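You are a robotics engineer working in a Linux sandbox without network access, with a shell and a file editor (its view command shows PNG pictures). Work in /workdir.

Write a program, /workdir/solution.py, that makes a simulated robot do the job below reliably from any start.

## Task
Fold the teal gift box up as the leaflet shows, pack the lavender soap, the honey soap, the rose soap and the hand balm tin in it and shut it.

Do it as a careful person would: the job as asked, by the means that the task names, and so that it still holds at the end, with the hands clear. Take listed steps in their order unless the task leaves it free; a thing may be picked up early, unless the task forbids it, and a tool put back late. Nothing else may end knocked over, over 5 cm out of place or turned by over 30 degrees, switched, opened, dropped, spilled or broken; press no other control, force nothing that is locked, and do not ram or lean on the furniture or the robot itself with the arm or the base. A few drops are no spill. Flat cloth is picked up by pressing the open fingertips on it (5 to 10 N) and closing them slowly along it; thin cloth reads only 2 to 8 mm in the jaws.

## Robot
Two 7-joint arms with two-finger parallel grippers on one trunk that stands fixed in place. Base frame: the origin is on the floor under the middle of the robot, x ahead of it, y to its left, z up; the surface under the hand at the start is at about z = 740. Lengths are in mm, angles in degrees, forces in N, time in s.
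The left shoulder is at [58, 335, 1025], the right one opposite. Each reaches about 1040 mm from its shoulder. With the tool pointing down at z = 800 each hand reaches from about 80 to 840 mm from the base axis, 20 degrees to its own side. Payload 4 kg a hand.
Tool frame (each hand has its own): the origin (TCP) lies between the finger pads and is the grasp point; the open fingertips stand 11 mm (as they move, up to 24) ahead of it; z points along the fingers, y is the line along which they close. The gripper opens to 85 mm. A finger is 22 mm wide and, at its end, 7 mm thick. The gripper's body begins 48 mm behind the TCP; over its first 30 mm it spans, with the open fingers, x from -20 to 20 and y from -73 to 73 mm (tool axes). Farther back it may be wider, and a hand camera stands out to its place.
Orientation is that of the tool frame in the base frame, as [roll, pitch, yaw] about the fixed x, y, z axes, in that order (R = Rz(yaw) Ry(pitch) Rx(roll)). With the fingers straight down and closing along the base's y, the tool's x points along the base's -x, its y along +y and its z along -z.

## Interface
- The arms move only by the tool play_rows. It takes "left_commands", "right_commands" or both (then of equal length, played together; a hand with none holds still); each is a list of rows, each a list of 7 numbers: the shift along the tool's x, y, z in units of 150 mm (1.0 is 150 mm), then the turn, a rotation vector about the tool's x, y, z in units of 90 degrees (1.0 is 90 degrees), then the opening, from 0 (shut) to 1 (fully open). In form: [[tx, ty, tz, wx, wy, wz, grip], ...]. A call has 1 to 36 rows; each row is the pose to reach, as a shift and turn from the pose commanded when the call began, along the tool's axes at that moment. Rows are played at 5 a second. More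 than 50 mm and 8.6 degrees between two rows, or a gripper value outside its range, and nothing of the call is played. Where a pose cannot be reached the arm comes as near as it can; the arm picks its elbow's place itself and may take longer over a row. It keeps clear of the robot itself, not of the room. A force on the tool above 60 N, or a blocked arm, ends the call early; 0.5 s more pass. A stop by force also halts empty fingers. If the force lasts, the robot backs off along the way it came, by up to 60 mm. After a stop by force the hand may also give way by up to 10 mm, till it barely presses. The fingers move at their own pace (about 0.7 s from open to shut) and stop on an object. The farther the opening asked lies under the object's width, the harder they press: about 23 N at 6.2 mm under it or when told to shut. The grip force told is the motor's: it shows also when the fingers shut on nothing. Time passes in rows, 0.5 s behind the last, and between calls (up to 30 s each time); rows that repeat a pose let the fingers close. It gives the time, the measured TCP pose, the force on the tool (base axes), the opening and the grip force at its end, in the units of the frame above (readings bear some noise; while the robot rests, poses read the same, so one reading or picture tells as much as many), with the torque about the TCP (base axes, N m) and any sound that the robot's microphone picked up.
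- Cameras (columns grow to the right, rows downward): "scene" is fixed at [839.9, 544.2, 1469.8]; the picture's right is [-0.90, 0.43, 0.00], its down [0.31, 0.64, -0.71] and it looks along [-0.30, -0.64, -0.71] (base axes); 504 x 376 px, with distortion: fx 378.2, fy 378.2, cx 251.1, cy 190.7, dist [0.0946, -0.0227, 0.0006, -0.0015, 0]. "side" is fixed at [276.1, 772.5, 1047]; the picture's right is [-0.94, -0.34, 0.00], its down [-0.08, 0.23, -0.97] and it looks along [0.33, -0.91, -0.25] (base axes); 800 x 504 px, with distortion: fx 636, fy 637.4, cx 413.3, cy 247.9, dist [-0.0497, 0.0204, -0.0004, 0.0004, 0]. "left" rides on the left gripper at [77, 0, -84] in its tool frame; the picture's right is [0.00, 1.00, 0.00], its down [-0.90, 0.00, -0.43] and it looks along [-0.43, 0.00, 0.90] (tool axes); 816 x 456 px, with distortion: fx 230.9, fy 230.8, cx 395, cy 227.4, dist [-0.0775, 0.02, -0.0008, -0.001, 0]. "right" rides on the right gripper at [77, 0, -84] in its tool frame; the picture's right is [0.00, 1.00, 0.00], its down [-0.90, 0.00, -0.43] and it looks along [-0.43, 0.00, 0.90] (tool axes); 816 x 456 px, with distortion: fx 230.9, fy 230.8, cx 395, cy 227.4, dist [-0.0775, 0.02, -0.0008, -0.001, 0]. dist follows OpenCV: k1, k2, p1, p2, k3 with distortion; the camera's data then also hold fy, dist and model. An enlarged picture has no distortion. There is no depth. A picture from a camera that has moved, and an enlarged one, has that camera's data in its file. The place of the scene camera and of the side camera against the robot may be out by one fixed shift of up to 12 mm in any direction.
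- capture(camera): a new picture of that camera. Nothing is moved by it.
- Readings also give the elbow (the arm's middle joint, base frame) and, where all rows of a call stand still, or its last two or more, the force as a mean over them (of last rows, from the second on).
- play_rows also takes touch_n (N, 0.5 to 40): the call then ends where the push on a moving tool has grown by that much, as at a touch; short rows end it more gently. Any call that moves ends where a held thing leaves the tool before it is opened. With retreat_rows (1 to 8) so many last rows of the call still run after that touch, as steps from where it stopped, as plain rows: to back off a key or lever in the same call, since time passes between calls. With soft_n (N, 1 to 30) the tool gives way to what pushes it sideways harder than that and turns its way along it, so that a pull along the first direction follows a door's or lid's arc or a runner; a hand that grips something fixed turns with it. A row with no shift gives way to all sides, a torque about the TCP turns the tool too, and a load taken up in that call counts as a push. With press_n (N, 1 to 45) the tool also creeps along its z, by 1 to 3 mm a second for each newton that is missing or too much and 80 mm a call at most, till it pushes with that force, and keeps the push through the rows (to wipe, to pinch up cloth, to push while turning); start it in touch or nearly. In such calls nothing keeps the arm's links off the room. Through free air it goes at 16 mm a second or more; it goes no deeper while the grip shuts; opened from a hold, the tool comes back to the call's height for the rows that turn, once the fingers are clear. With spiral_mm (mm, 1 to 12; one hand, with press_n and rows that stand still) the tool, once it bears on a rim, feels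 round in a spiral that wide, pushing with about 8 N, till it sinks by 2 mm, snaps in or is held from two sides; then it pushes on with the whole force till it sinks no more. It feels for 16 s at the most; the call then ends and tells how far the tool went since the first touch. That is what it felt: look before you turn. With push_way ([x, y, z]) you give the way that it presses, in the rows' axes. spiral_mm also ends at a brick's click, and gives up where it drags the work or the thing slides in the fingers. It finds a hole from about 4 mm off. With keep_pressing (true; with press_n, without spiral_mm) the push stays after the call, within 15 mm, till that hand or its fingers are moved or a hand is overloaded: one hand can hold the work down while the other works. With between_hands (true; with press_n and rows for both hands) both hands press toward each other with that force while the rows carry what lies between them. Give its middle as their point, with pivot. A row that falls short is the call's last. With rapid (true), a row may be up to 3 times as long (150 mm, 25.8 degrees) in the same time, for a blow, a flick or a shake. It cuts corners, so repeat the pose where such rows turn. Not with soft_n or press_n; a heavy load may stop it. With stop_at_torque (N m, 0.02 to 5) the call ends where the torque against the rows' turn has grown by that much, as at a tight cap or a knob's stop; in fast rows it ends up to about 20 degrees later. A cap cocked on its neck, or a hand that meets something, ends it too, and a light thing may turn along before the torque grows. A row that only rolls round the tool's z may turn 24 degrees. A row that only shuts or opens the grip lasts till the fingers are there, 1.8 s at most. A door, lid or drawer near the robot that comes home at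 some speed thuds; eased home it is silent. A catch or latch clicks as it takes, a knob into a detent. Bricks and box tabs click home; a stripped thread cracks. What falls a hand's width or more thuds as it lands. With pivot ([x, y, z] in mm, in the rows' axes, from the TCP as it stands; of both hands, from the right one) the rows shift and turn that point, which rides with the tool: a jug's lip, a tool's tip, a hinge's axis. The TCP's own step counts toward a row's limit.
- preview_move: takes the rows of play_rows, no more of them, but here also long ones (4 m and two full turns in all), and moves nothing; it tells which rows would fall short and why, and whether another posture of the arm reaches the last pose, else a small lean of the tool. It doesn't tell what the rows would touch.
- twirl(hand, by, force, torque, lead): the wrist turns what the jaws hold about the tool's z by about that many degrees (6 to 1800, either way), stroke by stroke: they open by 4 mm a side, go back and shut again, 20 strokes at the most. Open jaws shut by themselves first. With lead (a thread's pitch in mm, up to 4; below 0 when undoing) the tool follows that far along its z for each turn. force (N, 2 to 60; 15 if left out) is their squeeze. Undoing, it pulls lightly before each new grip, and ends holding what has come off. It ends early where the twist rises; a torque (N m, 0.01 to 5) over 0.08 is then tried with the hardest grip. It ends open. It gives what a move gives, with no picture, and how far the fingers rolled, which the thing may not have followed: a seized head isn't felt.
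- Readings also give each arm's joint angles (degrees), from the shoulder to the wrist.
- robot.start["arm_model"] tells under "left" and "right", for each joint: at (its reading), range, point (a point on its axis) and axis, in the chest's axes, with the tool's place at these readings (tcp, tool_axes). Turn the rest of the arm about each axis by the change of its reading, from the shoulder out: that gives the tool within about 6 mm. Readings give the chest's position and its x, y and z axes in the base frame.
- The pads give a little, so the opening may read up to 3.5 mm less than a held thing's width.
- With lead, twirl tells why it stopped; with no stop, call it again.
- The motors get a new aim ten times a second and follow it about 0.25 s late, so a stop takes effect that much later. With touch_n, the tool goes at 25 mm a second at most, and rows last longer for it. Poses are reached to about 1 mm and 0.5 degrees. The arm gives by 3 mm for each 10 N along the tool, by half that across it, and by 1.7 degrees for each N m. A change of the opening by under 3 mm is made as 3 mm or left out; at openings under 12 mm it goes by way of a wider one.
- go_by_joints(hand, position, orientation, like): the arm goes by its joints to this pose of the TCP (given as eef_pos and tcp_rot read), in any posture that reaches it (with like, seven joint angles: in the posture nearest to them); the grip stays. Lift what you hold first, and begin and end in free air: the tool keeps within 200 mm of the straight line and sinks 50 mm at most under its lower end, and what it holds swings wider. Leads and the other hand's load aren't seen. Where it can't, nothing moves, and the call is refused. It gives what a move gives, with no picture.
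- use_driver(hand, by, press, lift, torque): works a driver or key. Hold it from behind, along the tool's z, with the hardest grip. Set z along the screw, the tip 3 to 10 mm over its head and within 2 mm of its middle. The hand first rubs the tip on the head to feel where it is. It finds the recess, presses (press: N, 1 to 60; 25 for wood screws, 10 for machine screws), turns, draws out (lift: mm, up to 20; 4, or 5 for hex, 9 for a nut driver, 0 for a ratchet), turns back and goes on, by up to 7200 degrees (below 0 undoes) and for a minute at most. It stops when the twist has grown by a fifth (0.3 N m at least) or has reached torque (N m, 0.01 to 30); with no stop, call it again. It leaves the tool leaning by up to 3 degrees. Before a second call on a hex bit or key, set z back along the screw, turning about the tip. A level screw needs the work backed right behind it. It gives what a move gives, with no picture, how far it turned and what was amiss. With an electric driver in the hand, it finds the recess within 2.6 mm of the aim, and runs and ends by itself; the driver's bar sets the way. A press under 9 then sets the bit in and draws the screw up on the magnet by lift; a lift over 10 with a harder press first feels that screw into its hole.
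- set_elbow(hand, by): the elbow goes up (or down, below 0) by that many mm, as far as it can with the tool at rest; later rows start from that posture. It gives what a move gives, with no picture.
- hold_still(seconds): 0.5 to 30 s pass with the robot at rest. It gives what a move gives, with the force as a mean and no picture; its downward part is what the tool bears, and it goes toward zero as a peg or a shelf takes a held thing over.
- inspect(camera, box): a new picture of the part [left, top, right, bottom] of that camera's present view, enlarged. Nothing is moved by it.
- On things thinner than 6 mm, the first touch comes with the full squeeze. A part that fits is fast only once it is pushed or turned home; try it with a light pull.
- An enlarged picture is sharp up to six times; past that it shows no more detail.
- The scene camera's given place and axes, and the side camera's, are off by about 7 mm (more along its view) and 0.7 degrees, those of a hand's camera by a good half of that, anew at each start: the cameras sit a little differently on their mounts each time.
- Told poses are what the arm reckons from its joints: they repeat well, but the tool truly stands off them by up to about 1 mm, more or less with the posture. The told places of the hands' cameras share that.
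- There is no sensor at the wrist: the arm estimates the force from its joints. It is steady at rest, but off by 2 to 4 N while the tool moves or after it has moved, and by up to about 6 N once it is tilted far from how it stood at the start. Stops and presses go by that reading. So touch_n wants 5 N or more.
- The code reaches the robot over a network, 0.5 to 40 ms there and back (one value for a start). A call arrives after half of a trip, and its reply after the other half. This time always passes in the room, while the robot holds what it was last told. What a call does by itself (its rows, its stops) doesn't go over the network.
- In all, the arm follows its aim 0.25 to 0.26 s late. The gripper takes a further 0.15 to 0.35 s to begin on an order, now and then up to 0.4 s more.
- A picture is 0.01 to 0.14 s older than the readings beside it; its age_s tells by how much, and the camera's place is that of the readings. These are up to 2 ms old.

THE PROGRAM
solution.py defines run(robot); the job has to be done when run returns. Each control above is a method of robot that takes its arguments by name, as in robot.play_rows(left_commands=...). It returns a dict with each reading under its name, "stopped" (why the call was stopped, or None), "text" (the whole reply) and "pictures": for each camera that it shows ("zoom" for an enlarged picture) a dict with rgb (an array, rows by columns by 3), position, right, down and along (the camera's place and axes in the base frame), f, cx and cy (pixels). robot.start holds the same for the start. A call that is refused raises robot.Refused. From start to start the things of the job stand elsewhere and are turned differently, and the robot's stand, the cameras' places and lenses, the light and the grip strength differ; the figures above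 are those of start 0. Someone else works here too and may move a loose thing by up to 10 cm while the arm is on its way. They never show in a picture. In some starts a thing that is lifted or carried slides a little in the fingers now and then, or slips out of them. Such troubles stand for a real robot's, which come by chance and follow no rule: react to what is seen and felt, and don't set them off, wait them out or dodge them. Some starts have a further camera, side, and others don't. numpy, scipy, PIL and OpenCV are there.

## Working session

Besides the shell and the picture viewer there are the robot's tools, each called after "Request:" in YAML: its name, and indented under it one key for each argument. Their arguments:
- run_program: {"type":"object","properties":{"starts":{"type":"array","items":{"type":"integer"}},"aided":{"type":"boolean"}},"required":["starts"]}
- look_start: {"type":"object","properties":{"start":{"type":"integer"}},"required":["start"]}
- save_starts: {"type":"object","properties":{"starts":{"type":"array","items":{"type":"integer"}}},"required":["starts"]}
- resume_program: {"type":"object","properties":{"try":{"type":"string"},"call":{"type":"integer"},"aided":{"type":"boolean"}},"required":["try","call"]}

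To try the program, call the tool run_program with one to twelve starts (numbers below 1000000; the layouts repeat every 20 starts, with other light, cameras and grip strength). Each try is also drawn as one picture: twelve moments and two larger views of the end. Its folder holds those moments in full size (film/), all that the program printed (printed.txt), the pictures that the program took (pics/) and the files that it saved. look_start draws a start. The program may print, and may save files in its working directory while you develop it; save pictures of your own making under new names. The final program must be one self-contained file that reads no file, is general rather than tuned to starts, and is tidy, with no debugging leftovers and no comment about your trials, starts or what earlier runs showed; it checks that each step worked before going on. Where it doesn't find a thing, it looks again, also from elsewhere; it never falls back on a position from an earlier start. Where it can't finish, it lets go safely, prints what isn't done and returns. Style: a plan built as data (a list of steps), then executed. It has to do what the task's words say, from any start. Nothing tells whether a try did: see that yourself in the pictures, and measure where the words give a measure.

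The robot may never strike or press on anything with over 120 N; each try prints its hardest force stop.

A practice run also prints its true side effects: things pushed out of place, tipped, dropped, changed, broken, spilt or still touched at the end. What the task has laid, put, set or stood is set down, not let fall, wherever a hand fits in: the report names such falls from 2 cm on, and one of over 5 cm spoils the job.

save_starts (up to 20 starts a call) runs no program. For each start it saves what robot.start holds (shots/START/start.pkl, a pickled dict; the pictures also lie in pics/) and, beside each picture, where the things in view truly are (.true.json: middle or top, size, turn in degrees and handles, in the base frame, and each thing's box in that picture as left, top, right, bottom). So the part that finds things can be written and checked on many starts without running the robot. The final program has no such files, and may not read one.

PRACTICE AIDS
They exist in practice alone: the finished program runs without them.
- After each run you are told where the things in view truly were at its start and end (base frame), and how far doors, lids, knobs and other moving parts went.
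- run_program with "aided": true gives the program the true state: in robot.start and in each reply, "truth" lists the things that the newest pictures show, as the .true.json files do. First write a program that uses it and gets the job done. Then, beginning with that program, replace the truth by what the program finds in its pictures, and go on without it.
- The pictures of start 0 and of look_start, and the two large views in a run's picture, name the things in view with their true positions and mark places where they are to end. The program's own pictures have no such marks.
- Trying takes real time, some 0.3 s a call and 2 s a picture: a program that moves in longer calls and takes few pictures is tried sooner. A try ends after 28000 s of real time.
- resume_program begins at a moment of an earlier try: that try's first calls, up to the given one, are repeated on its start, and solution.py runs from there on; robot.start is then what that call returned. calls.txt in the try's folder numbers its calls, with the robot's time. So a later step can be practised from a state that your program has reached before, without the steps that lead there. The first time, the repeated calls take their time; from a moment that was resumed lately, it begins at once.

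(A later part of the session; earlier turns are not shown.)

```bash
cd /workdir && cat src/c_see.py src/d_items.py
```

```text
# ---------------------------------------------------------------- pictures

def hues(rgb):
    """Two measures of colour and a weak one of brightness; exposure and colour cast only shift them."""
    red, green, blue = cv2.split(np.log(np.asarray(rgb, np.float32) + 25))
    return cv2.merge([1.5 * (red - green), blue - green, 0.15 * green])


class View:
    """A picture without its lens distortion, and the place of the camera that took it."""

    def __init__(self, camera, picture, mount=np.zeros(6)):
        self.camera = camera
        self.K = np.array([[picture["f"], 0, picture["cx"]],
                           [0, picture.get("fy", picture["f"]), picture["cy"]], [0, 0, 1]])
        self.told = vec(*picture["position"]), np.array([picture[axis] for axis in ("right", "down", "along")])
        self.remount(mount)
        rgb = np.ascontiguousarray(picture["rgb"], np.uint8)
        self.rgb = cv2.undistort(rgb, self.K, vec(*picture.get("dist", [0] * 5))).astype(np.float32)
        red, green, blue = cv2.split(cv2.GaussianBlur(self.rgb, (0, 0), 0.7))
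        bright = np.maximum(red, green)
        self.tint = green - red
        teal = (self.tint > 0.15 * (green + red) + 3) & (blue > red)
        bare = ~teal & (bright > 0.33 * np.percentile(bright, 80))
        self.evidence = teal.astype(np.float32) - bare
        label = green - blue > 0.5 * self.tint
        self.plain = (bare | teal & label).astype(np.float32)
        self.table_hues = np.median(hues(self.rgb[::4, ::4])[bare[::4, ::4]], axis=0)

    def remount(self, mount):
        """Corrects the told place by a shift and a turn along the camera's own axes."""
        position, axes = self.told
        self.position = position + mount[:3] @ axes
        self.axes = Rotation.from_rotvec(np.radians(mount[3:])).as_matrix() @ axes

    def depth(self, points):
        return (points - self.position) @ self.axes[2]

    def project(self, points):
        rays = (points - self.position) @ (self.K @ self.axes).T
        return rays[..., :2] / np.maximum(rays[..., 2:], 1.0)

    def on_plane(self, pixels, z):
        """Where the rays of these pixels meet the height z."""
        rays = np.insert(np.asarray(pixels, float), 2, 1, axis=-1) @ np.linalg.inv(self.K).T @ self.axes
        return self.position + rays * (z - self.position[2]) / np.minimum(rays[..., 2:], -0.02)

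    def sample(self, image, pixels):
        return cv2.remap(image, pixels.astype(np.float32), None, cv2.INTER_LINEAR)

    def faces(self, box):
        """For each panel the side that is turned to the camera: its flat corners and its present ones."""
        folds, eye = box.folds(), box.local(self.position)
        for name, panel in PANELS.items():
            R, t = folds[name]
            flat = np.insert(panel.outline, 2, CARD * ((eye - t) @ R[:, 2] > CARD / 2), axis=1)
            yield name, flat, box.at(flat @ R.T + t)

    def draw(self, box, scale=1.0):
        """The pixels that the box would cover."""
        mask = np.zeros([int(n * scale) for n in self.tint.shape], np.uint8)
        folds = box.folds()
        shapes = [corners for _, _, corners in self.faces(box)]
        for name, panel in PANELS.items():
            if box.angles[name] > 5:
                ends = panel.outline[abs((panel.outline - panel.hinge[:2]) @ panel.outward[:2]) < 0.1]
                flat = np.insert(ends, 2, 0, axis=1)
                own, parent = (flat @ folds[n][0].T + folds[n][1] for n in (name, panel.parent))
                shapes.append(box.at(np.vstack([own, parent[::-1]])))
        for corners in shapes:
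            corners = self._in_front(corners)
            if len(corners) > 2:
                pixels = (self.project(corners) + 0.5) * scale - 0.5
                cv2.fillPoly(mask, [np.round(pixels * 8).astype(np.int32)], 1, shift=3)
        return mask

    def _in_front(self, corners):
        depth = self.depth(corners) - 15
        if depth.min() > 0:
            return corners
        kept = []
        for a, b, da, db in zip(corners, np.roll(corners, -1, 0), depth, np.roll(depth, -1)):
            kept += [a] * int(da > 0) + ([a + (b - a) * da / (da - db)] if da * db < 0 else [])
        return np.array(kept)


def match_outline(view, box, window):
    """Points on the box's outline as it would look, each with the edge of teal that lies nearest in the picture."""
    names, flat, points, ahead = [], [], [], []
    for name, corners, placed in view.faces(box):
        for a, b, pa, pb in zip(corners, np.roll(corners, -1, 0), placed, np.roll(placed, -1, 0)):
            count = int(np.linalg.norm(b - a) / 4)
            for t in (np.arange(1, count) / count if count > 2 else []):
                names.append(name)
                flat.append(a + t * (b - a))
                points.append(pa + t * (pb - pa))
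                ahead.append(pa + (t + 0.01) * (pb - pa))
    names, flat, points = np.array(names), np.array(flat), np.array(points)
    pixels = view.project(points)
    normals = (view.project(np.array(ahead)) - pixels)[:, ::-1] * [1, -1]
    normals /= np.linalg.norm(normals, axis=1, keepdims=True) + 1e-9
    covered = view.sample(view.draw(box).astype(np.float32),
                          pixels[:, None] + normals[:, None] * vec(-5, -2.5, 2.5, 5)[:, None])
    normals *= np.where(covered[:, 1] > covered[:, 2], 1, -1)[:, None]
    on_outline = abs(covered @ vec(1, 1, -1, -1)) > 1.7

    offsets = np.arange(-window - 3, window + 3.1, 0.5)
    lines = pixels[:, None] + normals[:, None] * offsets[:, None]
    tint, evidence = view.sample(view.tint, lines), view.sample(view.evidence, lines)
    drop = np.maximum(tint[:, :-2] - tint[:, 2:], 0)
    is_edge = (evidence[:, :-12] > 0.5) & (evidence[:, 12:] < -0.5)
    strength = drop[:, 5:-5] * is_edge * np.exp(-(offsets[6:-6] / window) ** 2)
    around = strength.argmax(axis=1)[:, None] + np.arange(1, 10)
    weights = np.take_along_axis(drop, around, axis=1) ** 2 + 1e-9
    found = (weights * offsets[1:-1][around]).sum(axis=1) / weights.sum(axis=1)
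    keep = on_outline & (strength.max(axis=1) > 0) & (view.depth(points) > 30)
    return names[keep], flat[keep], normals[keep], (pixels + normals * found[:, None])[keep]


def outline_errors(view, box, folds, match):
    names, flat, normals, seen = match
    points = np.zeros_like(flat)
    for name in set(names):
        points[names == name] = flat[names == name] @ folds[name][0].T + folds[name][1]
    return ((view.project(box.at(points)) - seen) * normals).sum(axis=1)


def fit_outline(views, build, spreads, windows):
    """Finds the unknowns, expected near zero within `spreads`, with which build(unknowns) fits the pictures."""
    unknowns, errors = np.zeros(len(spreads)), np.zeros(0)
    for window in windows:
        box = build(unknowns)
        matches = [match_outline(view, box, window) for view in views]

        def measure(values):
            trial = build(values)
            folds = trial.folds()
            return np.concatenate([outline_errors(v, trial, folds, m) for v, m in zip(views, matches)])

        errors = measure(unknowns)
        slopes = np.column_stack([(measure(unknowns + step) - errors) / 0.01 for step in np.eye(len(spreads)) * 0.01])
        change = np.zeros(len(spreads))
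        for _ in range(6):
            weights = 0.25 / (1 + ((errors + slopes @ change) / (window / 4)) ** 2)
            normal = slopes.T @ (slopes * weights[:, None]) + np.diag(spreads ** -2.0)
            change = -np.linalg.solve(normal, slopes.T @ (errors * weights) + unknowns / spreads ** 2)
        unknowns, errors = unknowns + change, errors + slopes @ change
    return unknowns, errors


def agreement(views, box):
    """How much teal the box would explain, less the bare table that it would hide, in pixels."""
    return sum(4.0 * (view.draw(box, 0.5) * view.evidence[::2, ::2][:len(view.tint) // 2, :view.tint.shape[1] // 2]).sum()
               for view in views)


def fit_mounts(views, box):
    """The flat blank's place and the errors of the cameras' mounts, from pictures taken at several poses."""
    cameras = sorted({view.camera for view in views})

    def build(unknowns):
        for view in views:
            view.remount(unknowns[3:].reshape(-1, 6)[cameras.index(view.camera)])
        return box.moved(vec(*unknowns[:2], 0), unknowns[2])

    spreads = [vec(3, 3, 7, 0.4, 0.4, 0.4) * (1 if camera in HANDS else 2) for camera in cameras]
    unknowns, _ = fit_outline(views, build, np.concatenate([(20, 20, 5), *spreads]), (16, 10, 5, 3, 2))
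    return build(unknowns), dict(zip(cameras, unknowns[3:].reshape(-1, 6)))


def fit_box(views, box, loose):
    """The box as the pictures show it near the given place, or None if they show it otherwise."""
    for name in loose:
        trials = [box.folded({name: angle}) for angle in np.append(np.arange(0, 126, 6), box.angles[name])]
        box = max(trials, key=lambda trial: agreement(views, trial) - 8 * abs(trial.angles[name] - box.angles[name]))
    free = [name for name, panel in PANELS.items()
            if panel.parent and (name in loose or box.angles[name] or box.angles[panel.parent])]

    def build(unknowns):
        angles = {name: box.angles[name] + change for name, change in zip(free, unknowns[3:])}
        return box.moved(vec(*unknowns[:2], 0), unknowns[2]).folded(angles)

    unknowns, errors = fit_outline(views, build, vec(10, 10, 3, *[8] * len(free)), (14, 8, 4, 2))
    return build(unknowns) if (abs(errors) < 1.5).sum() > 80 else None


def table_grid(middle, half, step):
    x, y = np.meshgrid(*[np.arange(-h, h + 1, step) for h in half], indexing="ij")
    return middle + np.stack([x, y, 0 * x], axis=-1)


def search_box(views, box, reach, turns):
    """The best place for the box within `reach` of the given one, among the given turns."""
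    step, size = 5.0, 320
    wide = table_grid(box.centre + UP * CARD, (size + reach, size + reach), step)
    narrow = table_grid(box.centre + UP * CARD, (size, size), step)
    best = (-np.inf, box)
    seen = [view.sample(view.evidence, view.project(wide)) for view in views]
    for turned in turns:
        trial = box.moved(turned=turned)
        if max(box.angles.values()) < 1:
            above = trial.local(narrow)[..., :2].astype(np.float32)
            shapes = [cv2.remap(FLAT_SHAPE, above + 320, None, cv2.INTER_LINEAR)] * len(views)
        else:
            shapes = [view.sample(view.draw(trial).astype(np.float32), view.project(narrow)) for view in views]
        scores = sum(cv2.matchTemplate(a, b, cv2.TM_CCORR) for a, b in zip(seen, shapes))
        if scores.max() > best[0]:
            shift = vec(*np.unravel_index(scores.argmax(), scores.shape)) * step - reach
            best = (scores.max(), trial.moved(vec(*shift, 0)))
    return best[1]


def flat_shape():
    shape = np.zeros((640, 640), np.float32)
    for panel in PANELS.values():
        cv2.fillPoly(shape, [np.round(panel.outline + 320).astype(np.int32)], 1.0)
    return shape


FLAT_SHAPE = flat_shape()


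# ---------------------------------------------------------------- the things to pack, and the leaflet

Item = namedtuple("Item", "length width height colour")
ITEMS = {
    "lavender soap": Item(66, 42, 20, (188, 157, 202)),
    "honey soap": Item(66, 42, 20, (232, 205, 130)),
    "rose soap": Item(66, 42, 20, (238, 192, 195)),
    "hand balm tin": Item(43, 43, 19, (122, 175, 127)),
}
WOOD, PAPER, METAL = (200, 172, 130), (245, 240, 225), (175, 165, 148)
Sighting = namedtuple("Sighting", "place yaw score")


def item_pattern(item, yaw, step):
    """How an item looks from above, and the weights that set its coloured part against its pale one."""
    half = int((np.hypot(item.length, item.width) / 2 + 2) / step) * step
    along, across, _ = np.moveaxis(abs(table_grid(0, (half, half), step) @ turn(UP, yaw)), -1, 0)
    if item.length == item.width:
        whole = np.hypot(along, across) - item.length / 2
        pale, paleness = np.maximum(whole, -4 - whole), METAL
    else:
        whole = np.maximum(along - item.length / 2, across - item.width / 2)
        pale, paleness = np.maximum(whole, along - 12), PAPER
    whole, pale = (np.clip(0.5 - outside / step, 0, 1) for outside in (whole, pale))
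    shares = np.stack([1 - whole, whole - pale, pale], axis=-1)
    weights = (whole - pale) / (whole - pale).sum() - pale / pale.sum()
    return hues(shares @ np.array([WOOD, item.colour, paleness])), weights.astype(np.float32)


def likeness(picture, pattern, weights):
    """For each place in the picture, from 0 to 1, how well both the pattern's shape and its colour fit."""
    shape = np.maximum(cv2.matchTemplate(picture, pattern, cv2.TM_CCOEFF_NORMED), 0)
    colour = np.stack([cv2.matchTemplate(hue, weights, cv2.TM_CCORR) for hue in cv2.split(picture)[:2]], axis=-1)
    wanted = unit(np.tensordot(weights, pattern[..., :2]))
    return shape * np.maximum(colour @ wanted / (np.linalg.norm(colour, axis=-1) + 1e-3), 0) ** 2


def from_above(view, grid):
    """The picture laid out on a grid, with the box, the fingers and all that is unseen painted like the table."""
    pixels = view.project(grid)
    picture = hues(view.sample(view.rgb, pixels))
    picture[view.sample(view.plain, pixels) < 0.9] = view.table_hues
    grain = np.random.default_rng(0).normal(0, 0.02, picture.shape)
    return picture + grain.astype(np.float32)


def spot_item(views, item, middle, reach, step, turns, taken):
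    """The place and turn, within `reach` of `middle` and off the places taken, that look most like the item."""
    turns = [0.0] if item.length == item.width else turns
    patterns = [item_pattern(item, yaw, step) for yaw in turns]
    reach = np.round(vec(*reach) / step) * step
    places = table_grid(middle, reach, step)
    grid = table_grid(middle + UP * (item.height - 1), reach + len(patterns[0][0]) // 2 * step, step)
    pictures = [from_above(view, grid) for view in views]
    scores = np.array([[likeness(picture, *pattern) for pattern in patterns] for picture in pictures])
    for place in taken:
        scores *= np.linalg.norm((places - place)[..., :2], axis=-1) > 36
    best = np.unravel_index((scores ** 3).sum(axis=0).argmax(), scores.shape[1:])
    return Sighting(places[best[1:]], turns[best[0]], max(score[best] for score in scores))


def leaflet_foot(views, box):
    """How far ahead the leaflet stands, told from its lowest teal drawings."""
    grid = table_grid(vec(750, 0, TABLE), (300, 500), 3)
    drawings = []
    for view in views:
        pixels = view.project(grid)
        on_box = view.sample(cv2.dilate(view.draw(box), np.ones((13, 13), np.uint8)), pixels)
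        teal = (view.sample(view.evidence, pixels) > 0.9) & (view.sample(view.plain, pixels) < 0.1) & (on_box == 0)
        teal = cv2.morphologyEx(teal.astype(np.uint8), cv2.MORPH_OPEN, np.ones((5, 5), np.uint8))
        drawings += list(grid[teal > 0, 0])
    return min(drawings, default=np.inf) - 40
```

```bash
cd /workdir && cat src/e_arms.py src/f_bench.py
```

```text
# ---------------------------------------------------------------- moving the hands

def tool_axes(fingers, camera):
    """The axes of a tool whose fingers point one way, with its camera toward the other."""
    z = unit(fingers)
    x = unit(camera - z * (z @ camera))
    return np.column_stack([x, np.cross(z, x), z])


def finger_reach(opening):
    """How far the fingertips stand ahead of the TCP at this opening."""
    return float(np.interp(opening, [0, 10, 20, 30, 40, 50, 60, 70, 80, 85],
                           [24.2, 24.6, 24.5, 23.8, 22.6, 21.1, 19.0, 16.3, 12.9, 10.9]))


class Pose:
    """A place of the TCP, the tool's axes and an opening."""

    def __init__(self, p, R, opening):
        self.p, self.R, self.opening = np.array(p, float), R, float(opening)

    @classmethod
    def at_tip(cls, tip, R, opening):
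        return cls(tip - R[:, 2] * finger_reach(opening), R, opening)

    @property
    def tip(self):
        return self.p + self.R[:, 2] * finger_reach(self.opening)

    def shifted(self, by):
        return Pose(self.p + by, self.R, self.opening)

    def raised(self, height):
        """The same pose with the fingertips at least this high over the table."""
        return self.shifted(UP * max(0.0, TABLE + height - self.tip[2]))

    def opened(self, opening):
        return Pose(self.p, self.R, opening)

    def within_reach(self, hand):
        """The same pose, leant outward as far as the arm needs it to get there."""
        pose, shoulder = self, vec(58, 335 * SIDE[hand], 1025)
        for lean in range(1, 25):
            if np.linalg.norm(pose.p - 310 * pose.R[:, 2] - shoulder) < 724:
                break
            pose = Pose(self.p, turn(np.cross(self.p - shoulder, UP), lean) @ self.R, self.opening)
        return pose


def lean_and_yaw(hand, R):
    """Splits the tool's axes into a lean from the vertical and a yaw within the wrist's range."""
    axis = np.cross(-UP, R[:, 2])
    size = np.linalg.norm(axis)
    lean = axis / max(size, 1e-9) * np.arctan2(size, -R[2, 2])
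    upright = Rotation.from_rotvec(-lean).as_matrix() @ R
    middle = 120.0 * SIDE[hand]
    return lean, middle + wrap(heading(-upright[:, 0]) - middle)


def between(hand, a, b, mm, degrees=8.0):
    """Rows from pose a (left out) to pose b."""
    (lean_a, yaw_a), (lean_b, yaw_b) = lean_and_yaw(hand, a.R), lean_and_yaw(hand, b.R)
    swing = np.hypot(yaw_b - yaw_a, 1.3 * np.degrees(np.linalg.norm(lean_b - lean_a)))
    count = int(max(1, np.ceil(np.linalg.norm(b.p - a.p) / mm - 1e-6), np.ceil(swing / degrees)))
    rows = []
    for t in np.arange(1, count + 1) / count:
        lean = Rotation.from_rotvec(lean_a + t * (lean_b - lean_a)).as_matrix()
        rows.append(Pose(a.p + t * (b.p - a.p), lean @ turn(UP, yaw_a + t * (yaw_b - yaw_a)) @ DOWN, b.opening))
    return rows


class Arms:
    """Moves the hands to poses that are given in the base frame."""

    def __init__(self, robot):
        self.robot, self.reading = robot, robot.start
        self.aim = {hand: self.measured(hand) for hand in HANDS}
        self.clicks, self.carrying = 0, None

    def measured(self, hand):
        R = Rotation.from_euler("xyz", self.reading[hand + "_tcp_rot"], degrees=True).as_matrix()
        return Pose(self.reading[hand + "_eef_pos"], R, np.clip(self.width(hand), 0, 85))

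    def width(self, hand):
        return self.reading[hand + "_grip_width"]

    def force(self, hand):
        return vec(*self.reading[hand + "_wrist_force"])

    def sync(self, hand):
        self.aim[hand] = self.measured(hand).opened(self.aim[hand].opening)

    def play(self, paths, **options):
        """Plays rows for one hand or both; True if they all ran to their end."""
        count = max(map(len, paths.values()))
        paths = {hand: rows + rows[-1:] * (count - len(rows)) for hand, rows in paths.items()}
        commands = {hand + "_commands": [self._row(hand, pose) for pose in rows[:36]] for hand, rows in paths.items()}
        self.reading = self.robot.play_rows(**commands, **options)
        self.clicks += "click" in self.reading["text"]
        ended = self.reading["stopped"] or any("out of reach" in key for key in self.reading)
        for hand, rows in paths.items():
            self.aim[hand] = rows[:36][-1]
            if ended or "press_n" in options:
                self.sync(hand)
        sprang_off = re.search(r"row (\d+).*left the tool", self.reading["stopped"] or "")
        if sprang_off and not self.carrying:
            row = int(sprang_off.group(1))
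            return self.play({hand: self.path(hand, [rows[row - 1]]) + rows[row:] for hand, rows in paths.items()}, **options)
        return not ended and (count <= 36 or self.play({hand: rows[36:] for hand, rows in paths.items()}, **options))

    def _row(self, hand, pose):
        start = self.aim[hand]
        shift = start.R.T @ (pose.p - start.p) / 150.0
        spin = Rotation.from_matrix(start.R.T @ pose.R).as_rotvec() / (np.pi / 2)
        return [float(value) for value in (*shift, *spin, np.clip(pose.opening / 85.0, 0, 1))]

    def path(self, hand, poses, mm=45.0):
        return [row for a, b in zip([self.aim[hand], *poses], poses) for row in between(hand, a, b, mm)]

    def together(self, poses, mm=45.0):
        """Moves each of the named hands through its poses; they have to arrive."""
        if not self.play({hand: self.path(hand, own, mm) for hand, own in poses.items()}):
            raise Trouble("a move was cut short: %s" % (self.reading["stopped"] or "out of reach"))

    def move(self, hand, *poses, mm=45.0):
        self.together({hand: poses}, mm)

    def go(self, hand, *poses, mm=45.0):
        """A move through free air; what is missing at its end is made up."""
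        self.move(hand, *poses, mm=mm)
        now, goal = self.measured(hand), poses[-1]
        if np.linalg.norm(now.p - goal.p) > 1.0 or abs(now.R - goal.R).max() > 0.012:
            self.sync(hand)
            self.move(hand, goal)

    def go_by_joints(self, hand, pose):
        """Goes to the pose with the elbow out and the wrist at the start of its range."""
        angles = Rotation.from_matrix(pose.R).as_euler("xyz", degrees=True)
        self.reading = self.robot.go_by_joints(hand=hand, position=pose.p.tolist(), orientation=angles.tolist(),
                                               like=[-30, 25, -60, 95, 22, 70, 145])
        self.sync(hand)

    def grip(self, hand, opening):
        self.play({hand: [self.aim[hand].opened(opening)]})
        return self.width(hand)

    def touch(self, hand, by, newtons=6.0, mm=1.5):
        """Goes on by this shift until the tool meets something; True if it did."""
        self.play({hand: self.path(hand, [self.aim[hand].shifted(by)], mm)}, touch_n=newtons)
        return bool(self.reading["stopped"])

    def press(self, hand, way, newtons, rows, **options):
        way = (self.aim[hand].R.T @ unit(way)).tolist()
        if not self.play({hand: rows}, press_n=newtons, push_way=way, **options):
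            raise Trouble("a press was cut short")

    def wait(self, seconds):
        self.reading = self.robot.hold_still(seconds=seconds)
# ---------------------------------------------------------------- knowing where things are

TO_ROBOT, AWAY, TO_FRONT, TO_BACK = (-1, 0), (1, 0), (0, -1), (0, 1)
STATIONS = {"front": (0, -180, 130), "back": (0, 300, 130)}
SURE, FAINT = 0.55, 0.3


class Bench:
    """What the robot knows of the table, and its means to look at it and to move about over it."""

    def __init__(self, robot):
        self.robot, self.arms = robot, Arms(robot)
        self.mounts = {camera: np.zeros(6) for camera in (*HANDS, "scene")}
        self.box = self.goal = None
        self.leaflet = np.inf
        self.items = {}
        self.unsure = ()

    def hand(self, role):
        return "left" if (role == "back") == (self.goal.mirror > 0) else "right"

    def role(self, hand):
        return "back" if hand == self.hand("back") else "front"

    def pose(self, tip, camera, opening=0, lean=(0, 0)):
        """The pose with the fingertips at a point of the box frame and the wrist leaning toward its X and Y."""
        fingers = self.box.way(*-np.tan(np.radians(lean)), -1)
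        return Pose.at_tip(self.box.at(tip), tool_axes(fingers, self.box.way(*camera, 0)), opening)

    def against(self, face, camera, lean=(0, 0), gap=0.0, opening=0, finger=None):
        """The pose in which the shut fingers, or one of the open ones, touch a face given as (point, normal)."""
        point, normal = face
        axes = self.box.axes.T @ self.pose((0, 0, 0), camera, opening, lean).R
        if finger is None:
            middle, profile = 0.0, [(-13.5, -7), (-7, 0), (7, 0), (13.5, -7)]
        else:
            side = np.sign(axes[:2, 1] @ finger)
            middle, profile = side * (opening / 2 + 3.5), [(-3.5, 0), (3.5, 0), (10 * side, -7)]
        corners = np.array([(x, y, z) for x in (-11, 11) for y, z in profile]) @ axes.T
        return self.pose(point + normal * (gap - (corners @ normal).min()) - middle * axes[:, 1], camera, opening, lean)

    def travel(self, hand, pose, height=100):
        """Goes over the box to a pose; where the way is long, by the hand's own end of the box."""
        height = max(height, self.box.outline()[:, 2].max() - TABLE + 25)
        start, end = self.arms.aim[hand].raised(height), pose.raised(height)
        rows = between(hand, start, end, 45)
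        halfway = rows[len(rows) // 2]
        own_end = STATIONS[self.role(hand)][1]
        missing = np.sign(own_end) * max(0.0, np.sign(own_end) * (own_end - self.box.local(halfway.tip)[1]))
        detour = [halfway.shifted(self.box.way(0, missing, 0))] if len(rows) > 4 else []
        self.arms.go(hand, start, *detour, end, pose)

    def step_aside(self, hand, farther=0):
        x, y, z = STATIONS[self.role(hand)]
        self.travel(hand, self.pose((x, y + np.sign(y) * farther, z), TO_ROBOT), z)

    def views(self, *cameras):
        return [View(camera, self.robot.capture(camera=camera)["pictures"][camera], self.mounts[camera])
                for camera in cameras]

    def overlook(self, x=400.0):
        """Pictures of the whole table."""
        R = tool_axes(vec(sin(15), 0, -cos(15)), vec(-1, 0, 0))
        poses = {hand: Pose((x, 280 * SIDE[hand], 1060), R, 85) for hand in HANDS}
        twisted = [hand for hand in HANDS if self.arms.reading[hand + "_joint angles"][2] > 20]
        self.arms.together({hand: [self.arms.aim[hand].raised(200)] + [poses[hand]] * (hand not in twisted)
                            for hand in HANDS})
        for hand in twisted:
            self.arms.go_by_joints(hand, poses[hand])
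        return self.views(*HANDS, "scene")

    def survey(self):
        """Finds the blank, the leaflet and the items, and how the cameras truly sit on their mounts."""
        wide = self.overlook()
        box = search_box(wide, Box((550, 0, TABLE), 0), 400, np.arange(0, 360, 4))
        if agreement(wide, box) < 0.25 * sum(view.draw(box).sum() for view in wide):
            raise Trouble("the blank is not to be seen")
        x, y, _ = box.at((0, 50, 0))
        near = []
        for yaw in (180, 0):
            self.arms.together({hand: [Pose((max(x - 25, 420), np.clip(y, -80, 80) + 170 * SIDE[hand], TABLE + 150),
                                            turn(UP, yaw) @ DOWN, 85)] for hand in HANDS})
            near += self.views(*HANDS)
        again = search_box(near[-2:], box, 150, np.arange(-40, 41, 4))
        if np.linalg.norm(again.centre - box.centre) > 22 or abs(again.yaw - box.yaw) > 5:
            raise Trouble("the blank was moved")
        self.box, self.mounts = fit_mounts(wide + near, box)
        self.leaflet = leaflet_foot(wide[:2], self.box)
        self.find_items(wide + near, ITEMS)

    def other_places(self, name):
        return [sighting.place for other, sighting in self.items.items() if other != name]

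    def find_items(self, views, names):
        self.items = {name: sighting for name, sighting in self.items.items() if name not in names}
        for name in names:
            sighting = spot_item(views, ITEMS[name], vec(540, 0, TABLE), (320, 600), 4, np.arange(0, 180, 15),
                                 self.other_places(name))
            if sighting.score < SURE:
                raise Trouble("the %s is not to be seen" % name)
            self.items[name] = sighting

    def look(self):
        """Measures where the box is and how its panels stand; those that it is unsure of may stand anyhow."""
        views = self.views(*HANDS)
        box = fit_box(views, self.box, self.unsure)
        if box is None:
            views += self.views("scene")
            box = fit_box(views[:2], search_box(views, self.box, 130, np.arange(-45, 46, 3)), self.unsure)
        if box is None:
            raise Trouble("the box does not look as it should")
        self.box, self.unsure = box, ()

    def check(self, wanted):
        """Looks at the panels, given as {name: (least, usual, most)}, and tells of those that stand wrongly."""
        self.box = self.box.folded({name: usual for name, (_, usual, _) in wanted.items()})
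        self.unsure = tuple(wanted)
        self.look()
        for name, (least, _, most) in wanted.items():
            if not least <= self.box.angles[name] <= most:
                raise Trouble("the %s stands at %.0f degrees" % (name, self.box.angles[name]))
```

```bash
cd /workdir && cat src/g_items.py dev/wrap.py dev/mk.sh dev/l.sh; ls runs | tail -20
```

```text
# ---------------------------------------------------------------- handling the items

WORK_AREA = [(-175, -205, 0), (175, -205, 0), (175, 380, 0), (-175, 380, 0)]
DRAG_POINTS = [[(0, -145, 0), (0, 257, 0)], [(-126, 0, 0), (126, 0, 0)],
               [(126, -90, 0), (-116, 190, 0)], [(-126, -90, 0), (116, 190, 0)]]
GRIP_HEIGHT, CARRY_HEIGHT, OVER_WALLS = 8.5, 40, 72


class Packer(Bench):
    """Makes room for the box, lays it square and packs it."""

    def __init__(self, robot):
        super().__init__(robot)
        self.trail = []

    def slide_path(self):
        """Places of the blank on its way to the goal, kept off the leaflet."""
        middle, start = vec(0, 40, 0), Box(self.box.centre, self.box.yaw, self.goal.mirror)
        limit = max(self.leaflet - 30, start.outline()[:, 0].max())
        places = []
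        for t in np.linspace(0, 1, 25):
            box = start.moved(turned=t * wrap(self.goal.yaw - start.yaw))
            box = box.moved((1 - t) * start.at(middle) + t * self.goal.at(middle) - box.at(middle))
            places.append(box.moved(vec(min(0.0, limit - box.outline()[:, 0].max()), 0, 0)))
        return places

    def make_room(self):
        """Chooses where the box is to be folded and moves the items that would be in the way."""
        mirror = 1 if abs(wrap(self.box.yaw)) < 90 else -1
        self.goal = Box((min(self.leaflet - 232, 510), -30 * mirror, TABLE), 90 - 90 * mirror, mirror)
        self.box = Box(self.box.centre, self.box.yaw, mirror)
        corners = np.vstack([box.outline() for box in self.slide_path()] + [self.goal.at(WORK_AREA)])
        area = cv2.convexHull(corners[:, :2].astype(np.float32))

        def clearance(place):
            return -cv2.pointPolygonTest(area, (float(place[0]), float(place[1])), True)

        for name in ITEMS:
            x, y, _ = place = self.items[name].place
            if clearance(place) < 42:
                spots = table_grid(vec(self.goal.centre[0] + 55, 385 * np.sign(y), TABLE), (95, 115), 10).reshape(-1, 3)
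                free = [spot for spot in spots if clearance(spot) > 52
                        and all(np.linalg.norm(spot - other) > 100 for other in self.other_places(name))]
                if not free:
                    raise Trouble("there is no room for the %s" % name)
                self.park(name, min(free, key=lambda spot: np.linalg.norm(spot - place)))

    def keep_room(self):
        """Looks at the items once more and moves those that have got into the way."""
        views = self.overlook()
        for name, item in ITEMS.items():
            seen = spot_item(views, item, self.items[name].place, (120, 120), 4, np.arange(0, 180, 15),
                             self.other_places(name))
            if seen.score > SURE:
                self.items[name] = seen
        self.make_room()

    def park(self, name, spot):
        hand = self.fetch(name)
        self.carry(hand, Pose.at_tip(spot + UP * CARRY_HEIGHT, DOWN, self.arms.aim[hand].opening))
        self.set_down(hand, TABLE)
        self.items[name] = Sighting(spot, 90.0, 1.0)

    def square_up(self):
        """Slides the flat blank to its goal under the fingertips of both hands."""
        for _ in range(6):
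            path = [box for box in self.slide_path() if abs(wrap(box.yaw - self.box.yaw)) < 46]
            if np.linalg.norm(self.box.centre - self.goal.centre) < 14 and abs(wrap(self.box.yaw - self.goal.yaw)) < 3:
                return
            halfway = path[len(path) // 2]
            pair = max(DRAG_POINTS, key=lambda pair: abs(unit(np.diff(halfway.at(pair), axis=0)[0])[1]))
            points = dict(zip(HANDS, sorted(pair, key=lambda point: -halfway.at(point)[1])))

            def finger(hand, box, height):
                taut = UP * height + (path.index(box) / len(path)) * 3 * unit(points[hand] - np.mean(pair, axis=0))
                return Pose.at_tip(box.at(points[hand] + taut), DOWN, 0)

            self.arms.together({hand: [self.arms.aim[hand].raised(110), finger(hand, path[0], 110)] for hand in HANDS})
            self.box = path[0]
            self.look()
            if np.linalg.norm(self.box.centre - path[0].centre) > 8:
                continue
            self.arms.together({hand: [finger(hand, path[0], 8)] for hand in HANDS}, mm=20)
            rows = {hand: [finger(hand, box, 8) for box in path[:1] * 8 + path] for hand in HANDS}
            if not self.arms.play(rows, press_n=9):
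                raise Trouble("the blank does not slide")
            self.arms.together({hand: [self.arms.aim[hand].raised(110)] for hand in HANDS}, mm=25)
            self.box = path[-1]
            self.look()
        raise Trouble("the blank does not lie square")

    def grip_axes(self, hand, name):
        """The tool's axes for taking an item: by its ends, with the fingers clear of its neighbours."""
        place, yaw, _ = self.items[name]
        round_one = ITEMS[name].length == ITEMS[name].width

        def cost(R):
            fingers = [place + side * 50 * R[:, 1] for side in (-1, 1)]
            room = min(np.linalg.norm(finger - other) for finger in fingers for other in self.other_places(name))
            camera = place + 77 * R[:, 0]
            twist = SIDE[hand] * lean_and_yaw(hand, R)[1]
            return (abs(twist - 80) + 1000 * (not -20 < twist < 275) + 10 * max(0, 65 - room)
                    + 3 * max(0, camera[0] - self.leaflet + 60) * (abs(camera[1]) < abs(place[1]) + 20)
                    + 2 * max(0, place[0] - 77 * R[0, 0] - 760))

        yaws = np.arange(0, 360, 15) if round_one else (yaw - 90, yaw + 90)
        return min((turn(UP, yaw) @ DOWN for yaw in yaws), key=cost)

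    def locate(self, name):
        """Brings a hand over the item, with its camera above it, and measures where it lies."""
        item = ITEMS[name]
        for _ in range(5):
            place = self.items[name].place
            hand = "left" if place[1] > 0 else "right"
            R = self.grip_axes(hand, name)
            hover = Pose(place - 50 * R[:, 0] + UP * 110, R, 85).within_reach(hand)
            height = 100 if max(self.box.angles.values()) < 20 else 200
            far = np.linalg.norm((hover.p - self.arms.aim[hand].p)[:2]) > 120
            self.arms.go(hand, *[pose.raised(height).within_reach(hand) for pose in (self.arms.aim[hand], hover)] * int(far), hover)
            views, taken = self.views(hand), self.other_places(name)
            rough = spot_item(views, item, place, (130, 130), 2.5, np.arange(0, 180, 10), taken)
            fine = spot_item(views, item, rough.place, (6, 6), 1, rough.yaw + np.arange(-8, 9, 2), taken)
            near = np.linalg.norm(fine.place - place) < 25
            if fine.score > (FAINT if near else SURE):
                self.items[name] = fine
                if near:
                    return hand
            else:
                self.find_items(self.overlook(), [name])
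        raise Trouble("the %s is not to be found" % name)

    def fetch(self, name):
        """Picks an item up; returns the hand that holds it."""
        hand, item = self.locate(name), ITEMS[name]
        R = min((self.grip_axes(hand, name) @ turn(UP, half) for half in (0, 180)),
                key=lambda R: abs(R - self.arms.aim[hand].R).sum())
        grasp = Pose.at_tip(self.items[name].place + UP * GRIP_HEIGHT, R, item.length).opened(item.length + 15)
        self.arms.go(hand, grasp.shifted(UP * 40).within_reach(hand), grasp.shifted(UP * 14).within_reach(hand), mm=25)
        if self.arms.touch(hand, -UP * 14, 10, 3):
            raise Trouble("the fingers met something at the %s" % name)
        self.arms.carrying, self.trail = (hand, name), []
        self.arms.grip(hand, item.length - 12)
        self.arms.move(hand, self.arms.aim[hand].shifted(UP * (CARRY_HEIGHT - GRIP_HEIGHT)), mm=12)
        self.check_grip()
        return hand

    def has_item(self):
        hand, name = self.arms.carrying
        return abs(self.arms.width(hand) - ITEMS[name].length + 1.5) < 5

    def check_grip(self):
        if not self.has_item():
            raise Trouble("the %s is not in the fingers" % self.arms.carrying[1])

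    def carry(self, hand, *poses):
        for pose in poses:
            self.trail.append(self.arms.aim[hand])
            self.arms.go(hand, pose.within_reach(hand), mm=30)
            self.check_grip()

    def put_back(self):
        """Takes what is still in the fingers back the way it came and sets it down."""
        hand = self.arms.carrying[0]
        if self.has_item():
            if self.trail:
                self.arms.move(hand, self.arms.aim[hand].raised(self.trail[-1].tip[2] - TABLE), *self.trail[::-1], mm=25)
            self.trail = []
            self.set_down(hand, TABLE)
        self.arms.carrying = None

    def set_down(self, hand, surface):
        """Lowers what the hand carries until it rests, and lets it go."""
        self.check_grip()
        name = self.arms.carrying[1]
        height = self.arms.measured(hand).tip[2] - surface - GRIP_HEIGHT
        self.arms.move(hand, self.arms.aim[hand].shifted(-UP * max(0.0, height - 26)), mm=12)
        self.arms.touch(hand, -UP * (min(height, 26) + 4))
        if self.arms.measured(hand).tip[2] > surface + GRIP_HEIGHT + 12:
            raise Trouble("something is in the way of the %s" % name)
        self.arms.grip(hand, ITEMS[name].length + 7)
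        self.arms.carrying = None
        self.arms.move(hand, self.arms.aim[hand].raised(OVER_WALLS), mm=15)

    def pack(self, name, column):
        """Puts an item into the box, in the row on the side that it comes from."""
        hand = "left" if self.items[name].place[1] > 0 else "right"
        self.step_aside(HANDS[hand == "left"], 100 * (self.role(hand) == "back"))
        hand = self.fetch(name)
        opening = self.arms.aim[hand].opening
        if self.role(hand) == "back":
            slot, camera = (44 * column, 28), TO_FRONT
            lane = [self.pose((160, y, CARRY_HEIGHT), AWAY, opening) for y in (340, 40)]
        else:
            slot, camera = (44 * column, -24), TO_BACK
            lane = [self.pose((slot[0], -150, CARRY_HEIGHT), camera, opening)]
        self.carry(hand, *lane)
        self.look()
        above = self.pose((*slot, OVER_WALLS), camera, ITEMS[name].length).opened(opening)
        self.carry(hand, self.arms.aim[hand].raised(OVER_WALLS + 4), above)
        self.set_down(hand, TABLE + CARD)
        place = self.box.at((*slot, CARD))
        self.items[name] = spot_item(self.views(hand), ITEMS[name], place, (12, 12), 1.5,
                                     self.box.yaw + np.arange(-15, 16, 5), [])
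        if self.items[name].score < FAINT:
            raise Trouble("the %s is not to be seen in the box" % name)


# ======== debug wrapper
import pickle as _pk, traceback as _tb, time as _time
_print=print
def print(*a,**k):
    with open('log.txt','a') as f: _print(*a,file=f)
    if str(a[0]).lstrip().startswith(('TROUBLE','Not done','Done','Could','^')): _print(*a)
TRUTH={}; _N=[0]; VERB=[False]; SNAP=[False]
def _truth(r):
    for t in r.get('truth',[]) or []: TRUTH[t['name'].replace('teal gift box ','')]=t
def _short(n): return ''.join(w[0] for w in n.split())+'g'*n.endswith('wing') if ' ' in n else n[:3]
class _Spy:
    def __init__(s,r): s._r=r; s.start=r.start; s.Refused=r.Refused; s.n=0; s.last=r.start; s.stop=0
    def __getattr__(s,k):
        def f(**kw):
            r=getattr(s._r,k)(**kw); s.n+=1; _truth(r)
            if k in('capture','inspect'): s.pic=r; return r
            s.last=r
            odd=[l[:170] for l in r['text'].split('\n') if not l.startswith(('chest','left_','right_','t:')) and 'joints allow' not in l and 'changed by as much as was asked' not in l and l.strip()]
            hs=[h for h in HANDS if h+'_commands' in kw or kw.get('hand')==h]
            big=[h for h in hs if np.linalg.norm(r[h+'_wrist_force'])>25 and 'press_n' not in kw]
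            if VERB[0] or (odd and not (len(odd)==1 and 'touch' in odd[0])) or big:
                o=f"   #{s.n} t={r['t']:.0f}"
                for h in hs:
                    p=vec(*r[h+'_eef_pos']); R=Rotation.from_euler('xyz',r[h+'_tcp_rot'],degrees=True).as_matrix()
                    p=p+R[:,2]*finger_reach(r[h+'_grip_width']); b=JOB[0].box if JOB else None
                    o+=f" {h[0].upper()}{np.round(b.local(p) if b else p,1).tolist()} F{np.round(r[h+'_wrist_force']).astype(int).tolist()} w{r[h+'_grip_width']:.0f}".replace(', ',' ')
                print(o,'|'.join(odd))
            if SNAP[0] and k=='play_rows': snap(JOB[0],'c',*FILM_AT)
            return r
        return f
JOB=[]
def _tname(n,mirror):
    if n=='flap': return 'lid flap'
    n=n.replace('near ','left ' if mirror>0 else 'right ').replace('far ','right ' if mirror>0 else 'left ')
    return n.replace('wing','lid wing')
def _report(J,tag):
    b=J.box; t=TRUTH.get('teal gift box'); o=f'  {tag} #{J.robot.n} at {np.round(b.centre[:2]).tolist()} {b.yaw:.1f}'
    if t: o+=f" err {np.round(b.centre[:2]-t['centre'][:2],1).tolist()} {wrap(b.yaw-t['yaw']):.1f}"+(f" TILT {t['tilt']}" if t['tilt'] else '')
    for n,a in b.angles.items():
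        tr=TRUTH.get(_tname(n,b.mirror),{}).get('now')
        key=(round(a/3),None if tr is None else round(tr/3))
        if _LAST.get(n,(0,0))!=key and (abs(a)>1 or abs(tr or 0)>1): o+=f" {_short(n)}={a:.0f}"+('' if tr is None else f'/{tr:.0f}')
        _LAST[n]=key
    print(o.replace(', ',' '))
_LAST={}
def snap(J,tag,at=(0,0,30),mm=420,cam='side'):
    if not RESUME and 'side' not in J.robot.start['pictures']: cam='scene'
    pic=J.robot.start['pictures'].get(cam) or _CAM.get(cam)
    if pic is None:
        try: pic=_CAM[cam]=J.robot.capture(camera=cam)['pictures'][cam]
        except J.robot.Refused: return snap(J,tag,at,mm,'scene')
    P=J.box.at(at); u,v=View(cam,pic).project(P); H,W=pic['rgb'].shape[:2]
    w=min(W,mm*pic['f']/np.linalg.norm(P-pic['position'])); h=w*H/W
    u=np.clip(u,w/2,W-w/2); v=np.clip(v,h/2,H-h/2)
    r=J.robot.inspect(camera=cam,box=[int(u-w/2),int(v-h/2),int(u+w/2),int(v+h/2)])
    cv2.imwrite('z%03d_%s.png'%(J.robot.n,tag),r['pictures']['zoom']['rgb'][...,::-1])
    if 'truth' in r and tag=='c': print('      true',' '.join('%s=%.0f'%(_short(n),t) for n in PANELS for t in [TRUTH.get(_tname(n,J.box.mirror),{}).get('now')] if t is not None and abs(t-_PREV.get(n,0))>1.5 and _PREV.update({n:t}) is None))
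    elif 'truth' in r: _report(J,'snap '+tag)
_CAM={}; _PREV={}
_look=Bench.look; _views=Bench.views
def _dviews(J,*c):
    J._v=_views(J,*c); return J._v
def _dlook(J,*a,**k):
    prior=J.box; loose=J.unsure
    try: return _look(J,*a,**k)
    finally:
        _report(J,'look(%s)'%','.join(_INL)); _INL.clear()
        _pk.dump((prior.centre,prior.yaw,prior.mirror,prior.angles,loose,J.mounts,J.robot.n,dict(TRUTH),J.box.centre,J.box.yaw,J.box.angles),open('look%03d.pkl'%J.robot.n,'wb'))
Bench.look=_dlook; Bench.views=_dviews
_fo=fit_outline; _INL=[]
def fit_outline(*a):
    u,e=_fo(*a); _INL.append('%d/%d'%((abs(e)<1.5).sum(),len(e))); return u,e
_spot=spot_item
def spot_item(views,item,middle,reach,*a):
    r=_spot(views,item,middle,reach,*a); n=[k for k,v in ITEMS.items() if v is item][0]; t=TRUTH.get(n)
    if reach[0]!=130 or r.score<.5: print(f"  spot {n[:4]} {np.round(r.place[:2]).tolist()} {r.yaw:.0f} s={r.score:.2f}"+(f" err {np.round(r.place[:2]-t['centre'][:2]).tolist()} {wrap(r.yaw-t['yaw'],180):.0f} z{t['centre'][2]:.0f} tilt{t['tilt']}" if t else ''))
    return r
def _state(J):
    d={k:v for k,v in vars(J).items() if k not in('robot','arms','_v')}
    def plain(v):
        if isinstance(v,Box): return 'Box(%r,%r,%r,%r)'%(v.centre.tolist(),v.yaw,v.mirror,{k:float(x) for k,x in v.angles.items()})
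        if isinstance(v,Pose): return 'Pose(%r,np.array(%r),%r)'%(v.p.tolist(),v.R.tolist(),v.opening)
        if isinstance(v,Sighting): return 'Sighting(vec(*%r),%r,%r)'%(v.place.tolist(),float(v.yaw),float(v.score))
        if isinstance(v,np.ndarray): return 'np.array(%r)'%v.tolist()
        if isinstance(v,list): return '['+','.join(map(plain,v))+']'
        if isinstance(v,dict): return '{'+','.join('%r:%s'%(k,plain(x)) for k,x in v.items())+'}'
        if isinstance(v,(np.floating,float)): return 'float(%r)'%str(v)
        return repr(v)
    return '(%s,%s)'%(plain(d),plain(J.arms.aim))
_init=Folder.__init__
def _dinit(J,robot):
    _init(J,robot); JOB.append(J)
    if RESUME:
        vars(J).update(RESUME[2][0]); J.arms.aim=RESUME[2][1]; robot.n=RESUME[1]
Folder.__init__=_dinit
_carry=carry_out
def carry_out(J,st):
    i=_PLAN.index(st); _STEP[0]=i
    print(f"[{i}] {st.what} #{J.robot.n} t={J.robot.last['t']:.0f} wall={_time.time()-_T0:.0f}")
    open('state%02d_%d.txt'%(i,J.robot.n),'w').write('RESUME=(%d,%d,%s)\n'%(i,J.robot.n,_state(J)))
    VERB[0]=i in VERBOSE_STEPS or i in FILM_STEPS; SNAP[0]=i in FILM_STEPS
    r=_carry(J,st)
    if i in SNAP_STEPS: snap(J,'s%02d'%i)
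    return r
_attempt=attempt
def attempt(J,what,*a):
    try: ok=_attempt(J,what,*a)
    except Exception:
        print('TROUBLE crash '+_tb.format_exc()[-700:]); raise
    if not ok:
        print('   ^ step %d call #%d'%(_STEP[0],J.robot.n))
        if J.box and not QUIET: snap(J,'fail')
    return ok
_T0=_time.time(); RESUME=None; VERBOSE_STEPS=(); FILM_STEPS=(); FILM_AT=((0,-60,40),260); SNAP_STEPS=(); LAST_STEP=99; _STEP=[0]; QUIET=False
_run=run; _RS=[]
def run(robot):
    global PLAN,_PLAN,RESUME
    RESUME=min(_RS,key=lambda r:sum(np.linalg.norm(r[2][1][h].p-robot.start[h+'_eef_pos']) for h in HANDS)) if robot.start['t']>0 else None
    _PLAN=PLAN; PLAN=PLAN[RESUME[0] if RESUME else 0:LAST_STEP+1]
    robot=_Spy(robot); _truth(robot.start)
    return _run(robot)
#!/bin/bash
# mk.sh final | mk.sh 'python settings' [state file]
cd /workdir
python - "$@" <<'P'
import glob,sys
s='\n\n'.join(open(f).read().strip('\n')+'\n' for f in sorted(glob.glob('src/[a-z]_*.py')))
if sys.argv[1:]!=['final']:
    s+=open('dev/wrap.py').read()
    for a in sys.argv[1:]: s+=(open(a).read() if a.endswith(('.txt','.py')) else a)+'\n'+'_RS.append(RESUME)\n'*a.endswith('.txt')
open('solution.py','w').write(s); compile(s,'solution.py','exec')
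P
#!/bin/bash
# l.sh RUNGLOB FROMSTEP [TOSTEP]: part of the log
for r in /workdir/runs/$1; do echo "== $(basename $r)"; awk -v a=${2:-0} -v b=${3:-99} '/^\[[0-9]+\]/{n=substr($1,2)+0} n>=a&&n<=b' $r/log.txt | cut -c1-${C:-210} | grep -v '^  snap s[0-9]* #[0-9]* at [^=]*$'; done
050_start0
050_start1
050_start19
050_start2
051_start0
052_start19
053_start19
054_start0
055_start4
055_start5
055_start6
055_start7
056_start4
057_start4
058_start4
059_start4
060_start10
060_start6
060_start8
060_start9
```

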